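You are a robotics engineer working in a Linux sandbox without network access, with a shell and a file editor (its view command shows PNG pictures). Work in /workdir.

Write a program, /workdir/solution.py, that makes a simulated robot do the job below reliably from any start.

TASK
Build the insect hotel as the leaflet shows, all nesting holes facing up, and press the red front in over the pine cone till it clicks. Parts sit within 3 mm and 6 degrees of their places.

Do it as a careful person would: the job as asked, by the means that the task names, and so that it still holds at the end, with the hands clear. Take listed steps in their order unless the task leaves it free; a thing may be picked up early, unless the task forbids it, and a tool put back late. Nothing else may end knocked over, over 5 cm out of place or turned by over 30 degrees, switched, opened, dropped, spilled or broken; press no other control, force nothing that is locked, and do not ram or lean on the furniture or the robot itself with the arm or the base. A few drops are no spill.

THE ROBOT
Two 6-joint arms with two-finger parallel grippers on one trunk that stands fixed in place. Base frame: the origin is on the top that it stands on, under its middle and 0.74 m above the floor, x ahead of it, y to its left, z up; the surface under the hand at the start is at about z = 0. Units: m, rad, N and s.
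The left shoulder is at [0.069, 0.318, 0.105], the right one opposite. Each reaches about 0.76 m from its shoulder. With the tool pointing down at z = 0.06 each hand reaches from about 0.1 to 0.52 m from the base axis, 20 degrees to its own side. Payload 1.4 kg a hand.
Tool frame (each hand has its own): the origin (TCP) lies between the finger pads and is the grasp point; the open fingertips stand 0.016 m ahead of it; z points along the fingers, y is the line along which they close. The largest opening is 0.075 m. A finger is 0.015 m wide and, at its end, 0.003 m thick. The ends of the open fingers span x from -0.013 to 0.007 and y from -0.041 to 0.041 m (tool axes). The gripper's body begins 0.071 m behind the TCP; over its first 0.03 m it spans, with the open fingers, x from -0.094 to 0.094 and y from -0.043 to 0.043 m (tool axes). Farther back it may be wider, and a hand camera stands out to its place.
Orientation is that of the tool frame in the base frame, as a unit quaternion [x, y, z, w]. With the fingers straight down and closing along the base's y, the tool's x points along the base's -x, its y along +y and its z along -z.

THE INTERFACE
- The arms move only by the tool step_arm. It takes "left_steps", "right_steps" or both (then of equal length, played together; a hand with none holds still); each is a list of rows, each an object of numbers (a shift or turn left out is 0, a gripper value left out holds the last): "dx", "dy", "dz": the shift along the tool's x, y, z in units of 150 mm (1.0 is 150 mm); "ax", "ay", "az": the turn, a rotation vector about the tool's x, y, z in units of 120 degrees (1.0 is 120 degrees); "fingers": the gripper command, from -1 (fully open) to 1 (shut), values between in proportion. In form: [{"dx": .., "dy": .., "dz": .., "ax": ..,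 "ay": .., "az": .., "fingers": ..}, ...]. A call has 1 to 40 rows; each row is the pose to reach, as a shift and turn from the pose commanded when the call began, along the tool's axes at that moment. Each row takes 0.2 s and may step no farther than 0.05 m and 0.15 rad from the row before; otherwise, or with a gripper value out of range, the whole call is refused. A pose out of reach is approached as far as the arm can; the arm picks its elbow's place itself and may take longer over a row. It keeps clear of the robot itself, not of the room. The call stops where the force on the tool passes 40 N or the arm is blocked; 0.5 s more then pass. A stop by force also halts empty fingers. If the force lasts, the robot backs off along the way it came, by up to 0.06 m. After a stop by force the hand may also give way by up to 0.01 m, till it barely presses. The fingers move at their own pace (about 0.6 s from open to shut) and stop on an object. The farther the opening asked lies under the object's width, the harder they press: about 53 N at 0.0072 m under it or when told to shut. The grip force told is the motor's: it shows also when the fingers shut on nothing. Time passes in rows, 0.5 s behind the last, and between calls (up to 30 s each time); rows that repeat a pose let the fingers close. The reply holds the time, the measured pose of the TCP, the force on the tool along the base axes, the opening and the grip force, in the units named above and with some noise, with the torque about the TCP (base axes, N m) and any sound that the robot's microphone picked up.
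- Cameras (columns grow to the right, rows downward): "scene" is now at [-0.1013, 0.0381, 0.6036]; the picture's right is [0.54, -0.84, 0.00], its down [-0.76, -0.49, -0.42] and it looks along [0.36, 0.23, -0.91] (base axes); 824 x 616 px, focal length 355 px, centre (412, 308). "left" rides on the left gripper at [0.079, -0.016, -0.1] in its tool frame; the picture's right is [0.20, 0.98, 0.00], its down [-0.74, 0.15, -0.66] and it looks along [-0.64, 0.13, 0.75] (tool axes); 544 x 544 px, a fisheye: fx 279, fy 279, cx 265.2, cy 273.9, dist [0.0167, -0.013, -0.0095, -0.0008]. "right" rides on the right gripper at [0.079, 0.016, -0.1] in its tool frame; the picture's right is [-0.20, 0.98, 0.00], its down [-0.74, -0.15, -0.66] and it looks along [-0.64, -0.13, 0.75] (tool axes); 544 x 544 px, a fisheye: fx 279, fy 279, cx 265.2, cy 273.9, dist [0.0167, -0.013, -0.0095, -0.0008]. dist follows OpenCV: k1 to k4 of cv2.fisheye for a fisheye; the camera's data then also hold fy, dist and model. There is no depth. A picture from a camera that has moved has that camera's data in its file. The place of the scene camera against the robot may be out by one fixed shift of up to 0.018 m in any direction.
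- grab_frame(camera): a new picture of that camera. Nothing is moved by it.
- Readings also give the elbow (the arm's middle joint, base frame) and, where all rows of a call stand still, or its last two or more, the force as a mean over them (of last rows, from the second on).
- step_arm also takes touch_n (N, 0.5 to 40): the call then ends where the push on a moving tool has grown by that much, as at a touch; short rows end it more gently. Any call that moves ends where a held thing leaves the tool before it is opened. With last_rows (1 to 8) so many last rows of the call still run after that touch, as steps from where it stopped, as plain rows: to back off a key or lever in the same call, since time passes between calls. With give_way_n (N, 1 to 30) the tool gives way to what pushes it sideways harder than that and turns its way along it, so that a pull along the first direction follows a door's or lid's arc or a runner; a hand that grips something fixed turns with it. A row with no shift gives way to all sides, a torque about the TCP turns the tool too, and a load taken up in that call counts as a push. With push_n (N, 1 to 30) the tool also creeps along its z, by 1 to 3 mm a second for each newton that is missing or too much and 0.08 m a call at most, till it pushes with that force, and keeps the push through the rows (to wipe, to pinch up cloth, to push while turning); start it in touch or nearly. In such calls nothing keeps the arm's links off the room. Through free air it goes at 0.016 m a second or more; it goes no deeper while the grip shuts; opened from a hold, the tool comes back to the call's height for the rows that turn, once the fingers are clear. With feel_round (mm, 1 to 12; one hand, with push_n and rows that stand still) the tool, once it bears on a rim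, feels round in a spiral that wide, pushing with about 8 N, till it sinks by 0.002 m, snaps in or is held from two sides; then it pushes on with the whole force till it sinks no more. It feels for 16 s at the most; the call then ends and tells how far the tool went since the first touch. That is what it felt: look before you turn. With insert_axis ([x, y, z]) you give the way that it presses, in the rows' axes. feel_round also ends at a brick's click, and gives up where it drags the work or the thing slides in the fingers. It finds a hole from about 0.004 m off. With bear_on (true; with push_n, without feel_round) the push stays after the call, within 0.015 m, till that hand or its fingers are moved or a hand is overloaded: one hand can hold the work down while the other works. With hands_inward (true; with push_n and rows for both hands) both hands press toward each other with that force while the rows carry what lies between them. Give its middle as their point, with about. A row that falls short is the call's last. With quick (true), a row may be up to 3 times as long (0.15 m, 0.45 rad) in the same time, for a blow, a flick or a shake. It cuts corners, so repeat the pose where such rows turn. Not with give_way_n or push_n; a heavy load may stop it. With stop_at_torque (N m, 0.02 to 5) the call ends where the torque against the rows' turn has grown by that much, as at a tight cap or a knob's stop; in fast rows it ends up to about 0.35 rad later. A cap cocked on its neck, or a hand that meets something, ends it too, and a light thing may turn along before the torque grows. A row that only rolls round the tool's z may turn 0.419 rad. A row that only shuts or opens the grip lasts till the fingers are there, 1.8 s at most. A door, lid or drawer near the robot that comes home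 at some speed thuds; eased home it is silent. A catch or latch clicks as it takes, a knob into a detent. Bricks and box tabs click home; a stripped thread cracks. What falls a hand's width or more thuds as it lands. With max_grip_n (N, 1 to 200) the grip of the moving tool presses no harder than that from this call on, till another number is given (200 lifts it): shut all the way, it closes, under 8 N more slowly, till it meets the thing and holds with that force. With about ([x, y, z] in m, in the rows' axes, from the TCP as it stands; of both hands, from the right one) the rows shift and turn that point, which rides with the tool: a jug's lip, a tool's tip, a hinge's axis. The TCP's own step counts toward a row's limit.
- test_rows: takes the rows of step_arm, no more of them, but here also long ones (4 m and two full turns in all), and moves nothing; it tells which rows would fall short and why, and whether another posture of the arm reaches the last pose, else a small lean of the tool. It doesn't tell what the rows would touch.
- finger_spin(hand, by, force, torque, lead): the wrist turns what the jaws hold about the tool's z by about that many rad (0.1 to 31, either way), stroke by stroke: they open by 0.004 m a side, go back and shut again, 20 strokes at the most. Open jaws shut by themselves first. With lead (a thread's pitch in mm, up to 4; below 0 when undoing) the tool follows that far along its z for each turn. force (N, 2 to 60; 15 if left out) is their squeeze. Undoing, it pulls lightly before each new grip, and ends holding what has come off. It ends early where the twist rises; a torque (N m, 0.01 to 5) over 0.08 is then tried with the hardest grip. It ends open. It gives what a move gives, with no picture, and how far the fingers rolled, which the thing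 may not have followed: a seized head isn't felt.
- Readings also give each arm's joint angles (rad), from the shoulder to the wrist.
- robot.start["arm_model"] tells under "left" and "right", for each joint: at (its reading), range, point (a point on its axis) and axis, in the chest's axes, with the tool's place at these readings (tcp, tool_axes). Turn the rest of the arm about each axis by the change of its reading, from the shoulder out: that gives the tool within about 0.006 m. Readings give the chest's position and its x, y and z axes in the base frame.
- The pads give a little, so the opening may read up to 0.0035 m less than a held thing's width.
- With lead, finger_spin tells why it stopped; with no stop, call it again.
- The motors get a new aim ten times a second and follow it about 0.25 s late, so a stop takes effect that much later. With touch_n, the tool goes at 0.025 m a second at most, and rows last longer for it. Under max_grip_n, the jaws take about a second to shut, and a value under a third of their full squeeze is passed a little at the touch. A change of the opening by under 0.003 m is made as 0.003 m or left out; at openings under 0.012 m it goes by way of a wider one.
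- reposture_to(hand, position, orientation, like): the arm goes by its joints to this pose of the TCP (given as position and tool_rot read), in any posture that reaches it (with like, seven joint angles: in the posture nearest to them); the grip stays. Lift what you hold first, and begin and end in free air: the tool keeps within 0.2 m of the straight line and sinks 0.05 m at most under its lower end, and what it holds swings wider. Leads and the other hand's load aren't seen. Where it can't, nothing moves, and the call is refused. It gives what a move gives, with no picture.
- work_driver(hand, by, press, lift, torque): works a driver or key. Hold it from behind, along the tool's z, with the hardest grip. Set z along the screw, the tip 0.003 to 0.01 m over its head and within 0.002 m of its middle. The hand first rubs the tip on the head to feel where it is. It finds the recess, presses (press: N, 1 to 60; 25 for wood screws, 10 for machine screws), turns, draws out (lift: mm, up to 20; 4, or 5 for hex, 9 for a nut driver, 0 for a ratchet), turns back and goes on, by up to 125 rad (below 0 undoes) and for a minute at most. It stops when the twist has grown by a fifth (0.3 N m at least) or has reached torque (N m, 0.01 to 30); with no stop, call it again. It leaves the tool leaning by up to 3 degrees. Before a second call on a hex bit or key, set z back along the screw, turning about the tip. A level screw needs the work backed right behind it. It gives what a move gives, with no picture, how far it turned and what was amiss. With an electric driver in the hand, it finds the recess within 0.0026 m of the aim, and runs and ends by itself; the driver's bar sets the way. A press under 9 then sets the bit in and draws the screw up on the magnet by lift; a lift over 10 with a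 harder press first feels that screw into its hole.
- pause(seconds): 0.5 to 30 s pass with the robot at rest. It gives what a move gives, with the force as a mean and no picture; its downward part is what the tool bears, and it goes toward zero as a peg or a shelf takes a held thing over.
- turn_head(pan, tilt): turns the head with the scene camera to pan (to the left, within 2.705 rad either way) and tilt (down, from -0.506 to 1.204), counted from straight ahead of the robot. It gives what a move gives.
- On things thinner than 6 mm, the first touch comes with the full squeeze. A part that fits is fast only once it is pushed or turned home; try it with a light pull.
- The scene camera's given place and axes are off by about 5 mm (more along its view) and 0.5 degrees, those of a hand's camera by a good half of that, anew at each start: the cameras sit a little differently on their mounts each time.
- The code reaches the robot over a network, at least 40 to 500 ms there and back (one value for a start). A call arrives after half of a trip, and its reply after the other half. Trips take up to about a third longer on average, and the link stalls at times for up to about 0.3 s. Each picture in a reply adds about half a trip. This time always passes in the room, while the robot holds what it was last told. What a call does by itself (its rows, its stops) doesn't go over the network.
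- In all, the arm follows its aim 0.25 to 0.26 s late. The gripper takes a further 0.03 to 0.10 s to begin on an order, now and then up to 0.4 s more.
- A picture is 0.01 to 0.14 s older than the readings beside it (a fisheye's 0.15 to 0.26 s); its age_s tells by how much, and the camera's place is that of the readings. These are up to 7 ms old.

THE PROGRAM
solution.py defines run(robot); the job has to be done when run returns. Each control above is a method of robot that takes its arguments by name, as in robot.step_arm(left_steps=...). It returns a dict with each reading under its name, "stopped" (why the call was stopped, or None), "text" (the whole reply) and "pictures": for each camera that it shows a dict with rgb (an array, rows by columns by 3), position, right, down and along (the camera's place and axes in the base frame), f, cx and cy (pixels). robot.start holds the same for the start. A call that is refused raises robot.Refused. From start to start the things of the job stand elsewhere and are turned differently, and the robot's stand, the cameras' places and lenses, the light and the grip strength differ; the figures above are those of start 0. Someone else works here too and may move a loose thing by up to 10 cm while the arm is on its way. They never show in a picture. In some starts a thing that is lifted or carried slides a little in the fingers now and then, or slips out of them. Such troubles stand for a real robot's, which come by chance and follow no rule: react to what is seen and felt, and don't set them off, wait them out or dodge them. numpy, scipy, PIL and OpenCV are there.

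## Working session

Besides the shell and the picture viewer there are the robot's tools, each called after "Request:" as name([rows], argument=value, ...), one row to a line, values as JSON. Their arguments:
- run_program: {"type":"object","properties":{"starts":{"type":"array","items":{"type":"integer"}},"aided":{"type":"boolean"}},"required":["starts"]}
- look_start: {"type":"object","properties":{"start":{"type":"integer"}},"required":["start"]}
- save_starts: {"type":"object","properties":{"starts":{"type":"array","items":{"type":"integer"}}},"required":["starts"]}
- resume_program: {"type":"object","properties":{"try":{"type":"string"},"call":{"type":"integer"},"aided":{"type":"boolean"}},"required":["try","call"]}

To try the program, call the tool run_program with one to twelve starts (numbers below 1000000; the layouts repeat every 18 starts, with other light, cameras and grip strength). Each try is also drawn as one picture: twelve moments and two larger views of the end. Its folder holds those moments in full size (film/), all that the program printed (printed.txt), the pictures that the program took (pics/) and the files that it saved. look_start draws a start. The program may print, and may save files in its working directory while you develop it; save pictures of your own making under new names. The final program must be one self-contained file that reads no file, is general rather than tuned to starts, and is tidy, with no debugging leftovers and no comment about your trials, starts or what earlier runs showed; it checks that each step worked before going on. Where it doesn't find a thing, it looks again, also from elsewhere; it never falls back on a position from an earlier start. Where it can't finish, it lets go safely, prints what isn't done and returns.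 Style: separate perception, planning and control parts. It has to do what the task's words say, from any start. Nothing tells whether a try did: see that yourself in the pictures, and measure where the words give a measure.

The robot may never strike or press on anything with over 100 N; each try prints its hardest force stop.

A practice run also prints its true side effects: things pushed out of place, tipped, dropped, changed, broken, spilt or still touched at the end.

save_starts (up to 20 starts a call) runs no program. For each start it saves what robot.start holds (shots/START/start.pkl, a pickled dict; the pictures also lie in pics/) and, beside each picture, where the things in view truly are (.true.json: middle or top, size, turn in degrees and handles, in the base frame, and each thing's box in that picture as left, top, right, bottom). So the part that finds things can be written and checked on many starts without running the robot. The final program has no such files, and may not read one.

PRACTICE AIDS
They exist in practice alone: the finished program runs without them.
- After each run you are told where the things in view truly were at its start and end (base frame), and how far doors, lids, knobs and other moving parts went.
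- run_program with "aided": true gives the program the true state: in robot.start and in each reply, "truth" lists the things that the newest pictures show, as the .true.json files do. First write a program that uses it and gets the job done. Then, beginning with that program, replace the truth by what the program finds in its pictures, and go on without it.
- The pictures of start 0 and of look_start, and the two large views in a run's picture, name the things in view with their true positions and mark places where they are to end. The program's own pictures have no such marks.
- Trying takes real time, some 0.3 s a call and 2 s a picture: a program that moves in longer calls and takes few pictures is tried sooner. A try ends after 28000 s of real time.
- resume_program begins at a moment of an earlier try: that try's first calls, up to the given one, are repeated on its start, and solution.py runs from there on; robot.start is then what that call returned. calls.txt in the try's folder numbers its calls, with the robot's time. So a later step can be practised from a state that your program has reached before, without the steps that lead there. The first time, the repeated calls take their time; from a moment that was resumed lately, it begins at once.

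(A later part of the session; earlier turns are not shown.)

```bash
cd /workdir && wc -l src/*.py && ls dev
```

```text
   277 src/a_geometry.py
   267 src/b_kit.py
   221 src/c1_view.py
    79 src/c2_calibration.py
   138 src/c3_scene.py
   148 src/c4_finder.py
   157 src/d1_room.py
   140 src/d2_planner.py
   147 src/e_control.py
   289 src/f1_workshop.py
   268 src/f2_builder.py
  2131 total
G.pkl
H17.pkl
ba.py
base.py
build.sh
cal0.py
cal1.py
cal2.py
cell.py
cone2.py
cone3.py
det.py
detall.sh
e1.py
e2.py
e3.py
e4.py
ed.py
ends.pkl
ends.py
ends2.py
ends3.py
fing.py
front.py
front2.py
geo.py
geo2.py
hooks.py
k0.py
keep.py
keep2.py
keep3.py
keep4.py
keep5.py
keep6.py
keep7.py
kin.py
lg.sh
lib.py
ls_truth.py
marks.py
mis.sh
mock.py
orth.py
plan.py
pp.py
r1.py
scene0.pkl
scene1.pkl
scene10.pkl
scene11.pkl
scene12.pkl
scene13.pkl
scene14.pkl
scene15.pkl
scene16.pkl
scene17.pkl
scene2.pkl
scene3.pkl
scene4.pkl
scene5.pkl
scene6.pkl
scene7.pkl
scene8.pkl
scene9.pkl
seated.py
sec.sh
seg.sh
sheet.py
show.py
t.py
tr.py
truecam.py
x1.py
x2.py
x3.py
```

```bash
cd /workdir && cat src/f1_workshop.py src/f2_builder.py
```

```text
# =============================================================================
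# The job
# =============================================================================

class Workshop:
    """The robot at its table: moves the arms through free air and keeps the scene up to date."""

    def __init__(self, robot):
        self.robot = robot
        self.arms = [Arm(robot, hand) for hand in HANDS]
        self.scene = None
        self.table_colours = {}

    def other(self, arm):
        return self.arms[arm is self.arms[0]]

    def obstacles(self, arm, without=None):
        """What stands in this arm's way while the other one is parked."""
        other = self.other(arm)
        frames = other.model.frames(other.rest)
        parked = [apply(frames[joint], shape.corners) for joint, shape in [*ARM_LINKS, (-1, gripper_shape(FULL_OPENING))]]
        return Obstacles(self.scene.bodies(without) + parked)

    def travel(self, arm, posture, opening=None):
        """Takes the arm to a posture through free air, after the other one has made room."""
        if posture is not arm.rest:
            self.park(self.other(arm))
        arm.confirm_aim()
        if not arm.swing(Router(arm, self.obstacles(arm, arm.held)).route(arm.angles, posture), opening):
            raise Mishap(f"the {arm.hand} arm was stopped on its way")

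    def park(self, arm):
        if np.abs(arm.angles - arm.rest).max() > 0.1:
            self.travel(arm, arm.rest)

    def stand_back(self):
        for arm in self.arms * 2 if self.scene else ():
            with contextlib.suppress(Mishap, self.robot.Refused):
                self.park(arm)

    def get_ready(self):
        """Clears the view, finds the hotel and measures both arms against it. Returns the views taken."""
        for arm in self.arms:
            arm.swing([arm.aim - [0, 0.3, 0, 0, 0, 0], arm.rest], FULL_OPENING)
            arm.confirm_aim()
        for pan in (None, 0.0, 0.6, -0.6):
            if pan is not None:
                self.robot.turn_head(pan=pan, tilt=1.05)
            hotel = find_hotel(View(self.robot.grab_frame(camera="scene")["pictures"]["scene"]))
            if hotel is not None:
                break
        else:
            raise Mishap("the hotel's frame isn't to be seen")
        self.scene = Scene(hotel)
        log("hotel", hotel)  # dev
        views = [view for arm in self.arms for view in self.calibrate(arm)]
        self.scene.robot = make_pose(np.mean([arm.model.errors[:3] for arm in self.arms], axis=0) * [1, 1, 0])
        return views

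    def calibrate(self, arm):
        middle = apply(self.scene.hotel, [0.02, 0, 0.05])
        postures, eyes = viewpoints(arm, middle, (0.19, 0.27), self.obstacles(arm))
        chosen = spread_out(postures * [2, 1, 1, 1, 1.5, 0.7], np.argmax(eyes[:, 2] - 0.1 * np.abs(postures[:, 4:]).sum(axis=1)), 8)
        views = []
        for index in chosen[:1] + sorted(chosen[1:], key=lambda index: postures[index, 5]):
            self.travel(arm, postures[index])
            views.append(self.hand_view(arm))
            self.take_bearings(arm, views[-1], HOTEL_IN_JIG if arm.model.sightings else HOTEL, self.scene.hotel)
        if len(arm.model.sightings) < 4:
            raise Mishap(f"the {arm.hand} hand's camera doesn't find the hotel")
        arm.model.mount = find_mount(views[:4], arm.opening, arm.model.mount)
        arm.model.solve()
        log("mount", arm.model.mount, arm.model.errors * 1e3)  # dev
        for view in views:
            view.pose = arm.model.camera(view.angles)
        return views

    def take_bearings(self, arm, view, shape, pose):
        """Lets the arm's calibration learn from where a shape of known pose shows in the view."""
        prior = carried(view.certainty, view.pose, pose)
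        others = self.scene.shapes()[shape is not TRAY:]
        if len(arm.model.sightings) < 8:
            fit = search(shape, pose, [view], prior, others)
        else:
            fit = Fit(shape, pose, [view], prior, 12, others)
        log("bearings", arm.hand, fit.support, fit.count, difference(pose @ inverse(fit.pose) @ arm.tool, arm.tool) * 1e3)  # dev
        if fit.support > (0.4 if shape is TRAY else 0.55) and fit.count > 60:
            arm.model.learn(view.angles, pose @ inverse(fit.pose) @ view.pose, carried(fit.information, pose, view.pose))
            view.pose = arm.model.camera(view.angles)

    def hand_view(self, arm):
        view = View(arm.picture())
        view.angles = arm.angles
        view.pose, view.certainty = arm.model.camera(view.angles), arm.model.certainty(view.angles)
        return self._prepared(view, arm.hand)

    def scene_view(self):
        view = self._prepared(View(self.robot.grab_frame(camera="scene")["pictures"]["scene"]), "scene")
        fit = search(HOTEL_IN_JIG, self.scene.jig, [view], spread(12 * MM, 0.01), tries=3)
        view.pose = self.scene.jig @ inverse(fit.pose) @ view.pose
        return view

    def _prepared(self, view, camera):
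        view.blockers = [blocker for arm in self.arms for blocker in arm_blockers(arm, camera)]
        points = apply(self.scene.jig, grid((-0.2, 0.2), (-0.55, 0.55), 0.015))
        colours = table_colours(view, points[self.scene.off_the_mat(points) > 0.025])
        colours = self.table_colours[camera] = np.vstack([colours, self.table_colours.get(camera, view.white)])[:2000]
        view.white = white_of(colours)
        keep_view(view, camera)  # dev
        return view


class Lookout:
    """Looks for the parts and keeps the scene up to date."""

    def __init__(self, shop):
        self.shop, self.scene = shop, shop.scene
        self.last_seen = []

    def look_at(self, point, merit, distances=(0.22, 0.3), sights=AHEAD):
        """A list with the view of a point from the eye that has the most merit, or an empty one."""
        options = []
        for arm in self.shop.arms:
            postures, eyes = viewpoints(arm, point, distances, self.shop.obstacles(arm), sights)
            merits = merit(eyes) - 0.05 * np.abs(postures[:, 4:]).sum(axis=1) - 0.02 * np.abs(postures - arm.angles).max(axis=1)
            options += [(merits[index], arm, postures[index]) for index in np.argsort(-merits)[:2]]
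        for _, arm, posture in sorted(options, key=lambda option: -option[0]):
            with contextlib.suppress(Mishap):
                self.shop.travel(arm, posture)
                view = self.shop.hand_view(arm)
                self.shop.take_bearings(arm, view, TRAY, self.scene.jig)
                return [view]
        return []

    def look_anew(self, point, views):
        """Adds a view of the point from a side that the other views don't have."""
        sides = [unit(view.eye - point) for view in views
                 if np.linalg.norm(view.eye - point) < 0.35 and view.shows(point[None], self.scene.shapes()[:1]).all()]

        def novelty(eyes):
            sights = unit(eyes - point)
            return sights[:, 2] + 1.5 * np.min([np.linalg.norm(sights - side, axis=1) for side in sides] or 0, axis=0)

        views += self.look_at(point, novelty)

    def survey(self, views=(), wanted=KINDS):
        """Looks for the missing parts: where they were last seen, all over the table, and at what seems doubtful."""
        for arm in self.shop.arms:
            self.shop.park(arm)
        views = [*views, self.shop.scene_view()]
        table = list(apply(self.scene.jig, [(x, y, 0.03) for y in (-0.45, -0.22, 0.22, 0.45) for x in (-0.12, 0.12)]))
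        between = list(apply(self.scene.jig, [(0, 0.36, 0.03), (0.1, 0.33, 0.03), (-0.17, 0, 0.03), (0, -0.33, 0.03)]))
        doubtful = []
        for places in (self.last_seen * 3, doubtful, table, doubtful, between, doubtful):
            if places and any(self.scene.missing(kind) for kind in wanted):
                for place in places:
                    self.look_anew(place, views)
                finder = Finder(self.scene, views)
                doubtful[:] = [place for kind in KINDS if self.scene.missing(kind) for place in finder.find(kind)[:2] * 2]
                log("survey", len(views), "missing", [kind.name for kind in KINDS if self.scene.missing(kind)])  # dev
        self.last_seen = []
        for thing in self.scene.loose():
            if not thing.ends_known:
                thing.turn_right_way_round(views, self.scene.shapes(thing))
            log("  thing", thing.kind.name, thing.pose, thing.ends_known)  # dev

    def find_ends(self, thing):
        """Looks at a part's faces until it is clear where its holes or its key are. Tells whether it is."""
        kind, others, views = thing.kind, self.scene.shapes(thing), []
        poses = thing.pose @ kind.lookalikes
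        spots, normals = apply(poses, kind.marks[1].mean(axis=0)[None])[:, 0], poses[:, :3, :3] @ kind.marked_face
        obstacles, verdicts = Obstacles(self.scene.bodies(thing)), np.zeros(len(poses))

        def frontal(eyes):
            sights = unit(eyes[:, None] - spots)
            lines = spots[:, None] + sights[:, :, None] * np.arange(0.01, 0.15, 0.004)[:, None]
            slants = np.sum(sights * normals, axis=2) * (obstacles.headroom(lines, 1) > 0) * (verdicts > -1)
            clearness = slants.max(axis=1) * 0.5 / np.linalg.norm(eyes - thing.position, axis=1)
            return slants.max(axis=1) + clearness - 0.5 * sum(np.linalg.norm(eyes - view.eye, axis=1) < 0.05 for view in views)

        for lead in [1.0] * (len(poses) + 1) + [0.3]:
            views += self.look_at(thing.position, frontal, (0.18, 0.32), AHEAD + BESIDE_THE_FINGERS)
            verdicts = thing.turn_right_way_round(views, others, lead)
            log("ends", kind.name, thing.pose, verdicts)  # dev
            if thing.ends_known:
                return True
        return False

    def forget(self, thing):
        log("forget", thing.kind.name, thing.pose)  # dev
        self.scene.things.remove(thing)
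        self.last_seen.append(np.append(thing.position[:2], 0.03))

    def notice_moves(self, view):
        """Forgets the loose parts that are no longer in their places, as far as this view shows."""
        for thing in self.scene.loose():
            tints = tints_within(thing.kind, thing.pose, [view], self.scene.shapes(thing))
            near = view.fisheye is None or np.linalg.norm(view.eye - thing.position) < 0.3
            if near and len(tints) > 15 and has_colour(tints, ANY_PART).mean() < 0.45:
                self.forget(thing)

    def look_closely(self, arm, thing):
        """Measures a part on the table from the hand that hovers over it."""
        view, kind, others = self.shop.hand_view(arm), thing.kind, self.scene.shapes(thing)
        fit = Fit(kind.shape, thing.pose, [view.for_edges_of(kind)], spread((3 * MM, 3 * MM, MM), (0.015, 0.015, 0.04)), 6, others)
        if fit.support < 0.6:
            prior = spread((6 * MM, 6 * MM, MM), (0.01, 0.01, 0.1))
            fit = search(kind.shape, thing.pose, [view.for_edges_of(kind)], prior, others, 3, 1500)
        solid = has_colour(tints_within(kind, fit.pose, [view], others), ANY_PART)
        log("closely", kind.name, fit.pose, fit.support, solid.mean(), difference(fit.pose, thing.pose) * 1e3, view.n)  # dev
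        if fit.support > 0.45 and len(solid) and solid.mean() > 0.65:
            thing.pose = fit.pose
        else:
            self.forget(thing)
        self.notice_moves(view)
        self.notice_moves(self.shop.scene_view())
        if self.last_seen:
            raise Mishap("a part isn't where it was")

    def look_in_hand(self, arm, view):
        """Measures how the part sits between the fingers, unless its outline is too ragged. Tells whether all is well."""
        kind, tool = arm.held.kind, arm.tool
        if kind.scaly:
            return True
        pose, views, fit = tool @ arm.grip, [view], None
        for slide, swing in ((2 * MM, 0.05), (5 * MM, 0.2), (8 * MM, 0.6)):
            prior = carried(spread((slide, 0.7 * MM, 0.8 * slide), (0.02, swing, 0.02), tool), tool @ PINCH, pose)
            if fit is None:
                fit = Fit(kind.shape, pose, views, prior, 6)
            elif fit.support < 0.65:
                fit = max(fit, search(kind.shape, pose, views, prior), key=lambda other: other.support + swing / 4 * (other is fit))
        log("in hand", fit.support, fit.count, difference(inverse(tool) @ fit.pose, arm.grip) * 1e3, view.n)  # dev
        if fit.support > 0.4:
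            arm.grip = inverse(tool) @ fit.pose
        arm.held.pose = tool @ arm.grip
        log("   ", true_state(arm.held))  # dev
        return fit.support > 0.4

    def look_at_hotel(self, view):
        """The hotel's pose as a hand finds it from where it is. It is loose in its jig, so the scene follows it."""
        hotel, others = self.scene.hotel, self.scene.shapes()[1:]
        doubt = np.linalg.inv(carried(view.certainty, view.pose, hotel))
        slide = np.diag([2 * MM, MM, 0, 0, 0, 0.01]) ** 2
        fit = Fit(HOTEL, hotel, [view], np.linalg.inv(doubt + slide), 6, others)
        if fit.support < 0.6:
            fit = search(HOTEL, hotel, [view], np.linalg.inv(doubt + 25 * slide), others)
        log("hotel", fit.support, fit.count, difference(fit.pose, self.scene.jig) * 1e3, view.n)  # dev
        if fit.support < 0.4:
            raise Mishap("the hotel isn't where it was")
        self.scene.move_hotel(level_pose(*fit.pose[:2, 3], 0, yaw_of(fit.pose)))
        return fit.pose

    def look_into_hotel(self, thing, views):
        """The pose of a part that was put in, or None if it isn't there. While it seems amiss, more views are added."""
        kind = thing.kind
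        for more in (False, True, True):
            if more:
                self.look_anew(apply(thing.pose, [0, 0, kind.top]), views)
            with contextlib.suppress(Mishap):
                found = self.look_at_hotel(views[-1])
                views[-1].in_hotel = inverse(found) @ views[-1].pose
            placed = [copy.copy(view) for view in views if view.in_hotel is not None]
            for view in placed:
                view.pose = self.scene.hotel @ view.in_hotel
            edged, wanted, others = [view.for_edges_of(kind) for view in placed], thing.pose, self.scene.shapes(thing)
            lean = 0.005 if kind.scaly else 0.03
            fit = Fit(kind.shape, wanted, edged, spread((2 * MM, 2 * MM, lean / 15), lean), 6, others)
            if fit.support < 0.55 and edged:
                wider = search(kind.shape, wanted, edged, spread((5 * MM, 5 * MM, lean / 6), 3 * lean), others)
                fit = wider if wider.support > fit.support + 0.1 else fit
            log("SEATED", kind.name, fit.support, difference(fit.pose, wanted) * 1e3, true_state(thing), views[-1].n)  # dev
            holes = shows_marks(kind, fit.pose, placed, others) if kind.shape.on_hole.any() else 1
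            log("  holes", holes)  # dev
            if fit.support > (0.45 if kind.scaly else 0.55) and holes >= 1 and self.scene.sits_well(thing, fit.pose):
                break
        if fit.support > 0.35:
            return fit.pose @ (UPSIDE_DOWN if holes <= -1 else UPRIGHT)
        is_in_shadow = kind.scaly and placed and looks_scaly(tints_within(kind, wanted, placed, others)).sum() > 4
        return wanted if is_in_shadow else None

    def misplaced_parts(self):
        """A last look at the hotel: those of its visible parts that don't sit well."""
        views = []
        self.look_anew(apply(self.scene.hotel, [0.02, 0, 0.07]), views)
        things = [thing for thing in self.scene.things if views and thing.seat and thing.kind is not CONE]
        poses = [self.look_into_hotel(thing, views) for thing in things]
        return [thing for thing, pose in zip(things, poses) if pose is None or not self.scene.sits_well(thing, pose)]


class Builder:
    """Takes the parts and puts them into the hotel."""

    def __init__(self, shop, lookout):
        self.shop, self.lookout, self.scene = shop, lookout, shop.scene
        self.goal = None

    def fill(self, seat):
        """Gets a part into the seat, trying anew after each mishap."""
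        for _ in range(14):
            leg = self.plan(seat)
            try:
                self.pick(leg)
                if leg.station is None:
                    return self.insert(leg, seat)
                self.put_down(leg.arm, leg.station @ leg.symmetry)
            except Mishap:
                log("MISHAP", sys.exc_info()[1])  # dev
                self.recover(leg.arm)
        raise Mishap(f"every try with the {seat.kind.name} went wrong")

    def plan(self, seat):
        """The next leg toward filling the seat. Where there is none, it looks for the parts anew."""
        kind = seat.kind
        for _ in range(3):
            with contextlib.suppress(Mishap):
                if self.lookout.last_seen or not self.scene.loose(kind):
                    self.lookout.survey()
                leg = self.scene.loose(kind) and self.next_leg(seat)
                if leg:
                    log("LEG", leg.thing.kind.name, leg.arm.hand, leg.thing.pose, "grasp", leg.thing.pose @ leg.grasp, "to", leg.station)  # dev
                    return leg
            log("MISHAP no plan for", kind.name)  # dev
            for thing in self.scene.loose(kind):
                self.lookout.forget(thing)
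        raise Mishap(f"no {kind.name} is to be found within reach")

    def next_leg(self, seat):
        things = self.scene.loose(seat.kind)
        things = [thing for thing in things if self.scene.is_at_the_hotel(thing.position)] or things
        leg = self.planner(seat.kind).toward(seat, things)
        unclear = [thing for thing in ([leg.thing] if leg else things) if not thing.ends_known]
        if unclear and self.lookout.find_ends(unclear[0]):
            return self.next_leg(seat)
        if unclear:
            leg = self.planner(seat.kind).aside(unclear[0], unclear[0].position)
        return leg or self.make_room(things)

    def planner(self, kind):
        return Planner(self.scene, self.shop.arms, self.shop.obstacles, kind)

    def make_room(self, things):
        """A leg that takes away the nearest neighbour of things that the hands can't get at, or None."""
        pairs = [(np.linalg.norm(other.position - thing.position), thing, other)
                 for thing, other in itertools.product(things, self.scene.loose()) if other is not thing]
        for distance, thing, other in sorted(pairs, key=lambda pair: pair[0]):
            leg = distance < Planner.ELBOW_ROOM and self.planner(other.kind).aside(other, thing.position)
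            if leg:
                return leg
        return None

    def reachable(self, arm, tool, rises):
        """The first of the poses so much higher than this one that the arm reaches."""
        for rise in rises:
            if arm.kinematics.margin(arm.model.angles(shift(z=rise) @ tool)) > 0.01:
                return shift(z=rise) @ tool
        raise Mishap("a pose is out of reach")

    def go_to(self, arm, tool, rises, opening=None):
        self.goal = tool
        self.shop.travel(arm, arm.model.angles(self.reachable(arm, tool, rises)), opening)

    def pick(self, leg):
        arm, thing = leg.arm, leg.thing
        thing.troubles += 1
        self.go_to(arm, hovering(thing.pose @ leg.grasp, thing.corners), (0.02, 0.01, 0), leg.opening)
        self.lookout.look_closely(arm, thing)
        tool = thing.pose @ leg.grasp
        hover = hovering(tool, thing.corners)
        arm.glide([hover], 6 * MM)
        arm.settle(hover, PINCH[:3, 3], 1.5 * MM)
        arm.glide([tool], 5 * MM)
        log("at grasp", difference(arm.tool, tool)[:3] * 1e3, true_state(thing))  # dev
        if gap(arm.tool, tool)[0] > 9 * MM:
            arm.glide([hover], 6 * MM)
            raise Mishap(f"the fingers don't get round the {thing.kind.name}")
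        arm.shut(thing.kind.squeeze)
        log("shut", arm.opening * 1e3, leg.width * 1e3, difference(arm.tool, tool) * 1e3)  # dev
        if not -5 * MM < arm.opening - leg.width < 3.5 * MM:
            arm.open(leg.opening)
            arm.glide([hover], 6 * MM)
            self.lookout.forget(thing)
            raise Mishap(f"the fingers didn't close on the {thing.kind.name}")
        arm.held, arm.grip = thing, inverse(arm.tool) @ thing.pose
        arm.grip[1, 3] = inverse(leg.grasp)[1, 3]
        self.lift(arm)
        self.lookout.look_in_hand(arm, self.shop.hand_view(arm))

    def clearance(self, arm):
        """How far the load could sink before it touches something."""
        return self.shop.obstacles(arm, arm.held).headroom(apply(arm.tool @ arm.grip, arm.held.kind.shape.points), 1) + 4 * MM

    def lift(self, arm):
        """Raises the load straight up until it is clear of its neighbours."""
        rise = max(25 * MM, 12 * MM - self.clearance(arm))
        arm.glide([self.reachable(arm, arm.tool, np.linspace(rise, 0, 8))], 6 * MM)
        self.check_hold(arm)

    def check_hold(self, arm):
        if arm.has_lost_its_load():
            thing, arm.held = arm.held, None
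            thing.pose = arm.tool @ arm.grip
            self.lookout.forget(thing)
            raise Mishap(f"the {thing.kind.name} slipped out of the fingers")

    def carry(self, arm, pose):
        """Brings the load to this pose or a little below."""
        self.go_to(arm, pose @ inverse(arm.grip), (0, -0.005, -0.01))
        self.check_hold(arm)

    def put_down(self, arm, pose):
        thing = arm.held
        self.carry(arm, shift(z=25 * MM) @ pose)
        is_seen = self.lookout.look_in_hand(arm, self.shop.hand_view(arm))
        arm.glide([shift(z=height) @ pose @ inverse(arm.grip) for height in (12 * MM, -3 * MM)])
        self.check_hold(arm)
        log("put down", difference(arm.tool @ arm.grip, pose) * 1e3)  # dev
        thing.pose, thing.troubles = pose, thing.troubles - 1
        self.let_go(arm, Planner.CLEARANCES[0])
        if not is_seen:
            self.lookout.forget(thing)

    def let_go(self, arm, clearance):
        hover, arm.held = hovering(arm.tool, arm.held.corners), None
        arm.open(arm.opening + 2 * MM + clearance)
        arm.glide([self.reachable(arm, hover, rises) for rises in ((0, -0.005, -0.01), (0.02, 0.01, 0, -0.005, -0.01))], 5 * MM)

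    def recover(self, arm):
        """After a mishap, notes where it happened and sets down what the hand holds."""
        with contextlib.suppress(Mishap):
            if arm.held:
                self.check_hold(arm)
            if not self.lookout.last_seen:
                arm.setbacks.append(self.goal)
        for _ in range(3):
            station = arm.held and self.planner(arm.held.kind).refuge(arm)
            try:
                if station is not None:
                    arm.held.troubles += 1
                    self.put_down(arm, station)
            except Mishap:
                log("MISHAP in recovery", sys.exc_info()[1])  # dev
                arm.setbacks.append(self.goal)
        if arm.held:
            self.set_down_on_the_spot(arm)

    def set_down_on_the_spot(self, arm):
        with contextlib.suppress(Mishap):
            arm.glide([self.reachable(arm, arm.tool, np.linspace(-max(self.clearance(arm), 0), 0, 8))])
        arm.held.pose = arm.tool @ arm.grip
        self.lookout.forget(arm.held)
        with contextlib.suppress(Mishap):
            self.let_go(arm, Planner.RELEASE)

    def insert(self, leg, seat):
        arm, thing = leg.arm, leg.thing
        for _ in range(3):
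            self.carry(arm, self.scene.hotel @ seat.above @ leg.symmetry)
            if not thing.kind.scaly:
                arm.shut()
            view = self.shop.hand_view(arm)
            if not self.lookout.look_in_hand(arm, view):
                raise Mishap(f"the {thing.kind.name} has shifted in the fingers")
            hotel, arm.sounds = self.lookout.look_at_hotel(view), ""
            if self.lead_in(arm, seat, hotel, leg.symmetry @ inverse(arm.grip)):
                if thing.kind is not FRONT or self.press_home(arm):
                    break
            self.lift(arm)
        else:
            raise Mishap(f"the {thing.kind.name} doesn't go in")
        thing.pose, thing.seat = self.scene.hotel @ seat.pose @ leg.symmetry, seat
        with contextlib.suppress(Mishap):
            self.let_go(arm, Planner.RELEASE)
        self.check_seat(arm, thing, seat)

    def check_seat(self, arm, thing, seat):
        """Looks whether the part sits in its seat. If it sits badly and can be taken again, it counts as loose."""
        pose = self.lookout.look_into_hotel(thing, [self.shop.hand_view(arm)])
        if pose is None:
            self.lookout.forget(thing)
            raise Mishap(f"the {thing.kind.name} isn't in its place")
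        if not self.scene.sits_well(thing, pose) and thing.kind is not FRONT and thing.troubles < 4:
            thing.pose = pose
            if self.planner(thing.kind).toward(seat, [thing]):
                thing.seat = None
                raise Mishap(f"the {thing.kind.name} sits badly")

    def lead_in(self, arm, seat, hotel, holding):
        """Takes the load along the seat's way and down. Tells whether it went in."""
        lead, way, home = (inverse(holding) @ seat.lead)[:3, 3], hotel @ seat.way @ holding, hotel @ seat.home @ holding
        frames = arm.model.frames(np.nan_to_num(arm.model.angles(self.scene.hotel @ seat.pose @ holding))[None])
        room = headroom(frames, arm.opening + 2 * MM + Planner.RELEASE, self.shop.obstacles(arm, arm.held))[0]
        if -room > seat.drop + 8 * MM:
            raise Mishap("the fingers have no room in the hotel")
        end = shift(z=np.clip(-room, -2 * MM, seat.drop)) @ home

        def has_reached(tool, or_under=-1.0):
            self.check_hold(arm)
            log("  reached", (apply(arm.tool, lead) - apply(hotel @ seat.pose @ holding, lead)) * 1e3, (apply(tool, lead) - apply(hotel @ seat.pose @ holding, lead)) * 1e3, difference(arm.tool, tool)[3:] * 1e3, arm.reply[arm.hand + "_wrist_force"])  # dev
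            return apply(arm.tool, lead)[2] < max(max(apply(tool, lead)[2], apply(home, lead)[2]) + 4.5 * MM, or_under)

        arm.glide(way[:1], 4 * MM)
        log("  start", (apply(arm.tool, lead) - apply(way[0], lead)) * 1e3, "room", room * 1e3)  # dev
        arm.settle(way[0], lead)
        if np.linalg.norm(apply(arm.tool, lead) - apply(way[0], lead)) > 5 * MM:
            return False
        for step in way[1:-1] if STEPWISE(seat) else []:  # dev
            arm.glide([step], 2.5 * MM)  # dev
            log("  step", (apply(arm.tool, lead) - apply(hotel @ seat.pose @ holding, lead)) * 1e3, (apply(step, lead) - apply(hotel @ seat.pose @ holding, lead)) * 1e3, difference(arm.tool, step)[3:] * 1e3)  # dev
            way = way[-2:]  # dev
        arm.glide(way[1:], 2.5 * MM)
        if not has_reached(way[-1], or_under=hotel[2, 3] + (RIM - 4) * MM):
            return False
        arm.glide([end], 4 * MM)
        for _ in range(3):
            if has_reached(end):
                return True
            self.jiggle(arm, end)
        return has_reached(end)

    def jiggle(self, arm, end):
        """Frees a load that has stuck on its way down: circles with a light push, then goes on."""
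        height = arm.tool[2, 3] - end[2, 3]
        circle = [nudged(end, [7 * MM * np.cos(a), 7 * MM * np.sin(a), height - a * MM / 2, 0, 0, 0]) for a in range(13)]
        arm.glide(circle + [end], 4 * MM)

    def press_home(self, arm):
        """Presses the front down, harder each time, until it clicks. Tells whether it did."""
        angles, point = arm.angles, arm.grip[:3, 3]
        for force in (15, 24, 33, 40):
            if arm.has_heard_a_click():
                break
            arm.bear_down(angles, point, [(0, 0, -force)])
            log("  press", force, difference(arm.kinematics.tool(arm.angles), arm.kinematics.tool(angles)) * 1e3, arm.reply[arm.hand + "_wrist_force"])  # dev
        arm.bear_down(arm.angles, point, [(0, 0, 0)])
        return arm.has_heard_a_click()


def run(robot):
    shop, left_to_do = Workshop(robot), list(SEATS)
    try:
        views = shop.get_ready()
        lookout = Lookout(shop)
        lookout.survey(views)
        builder = Builder(shop, lookout)
        left_to_do = chosen_seats(shop)  # dev
        while left_to_do:
            builder.fill(left_to_do[0])
            del left_to_do[0]
        for thing in lookout.misplaced_parts():
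            log("MISPLACED", thing.kind.name)  # dev
            print(f"Not sure that it sits in its place: a {thing.kind.name}.")
    except (Mishap, robot.Refused) as trouble:
        log("GIVEN UP", trouble)  # dev
        print(f"Stopped: {trouble}. Not put in: {', '.join(seat.kind.name for seat in left_to_do) or 'nothing'}.")
    shop.stand_back()
```

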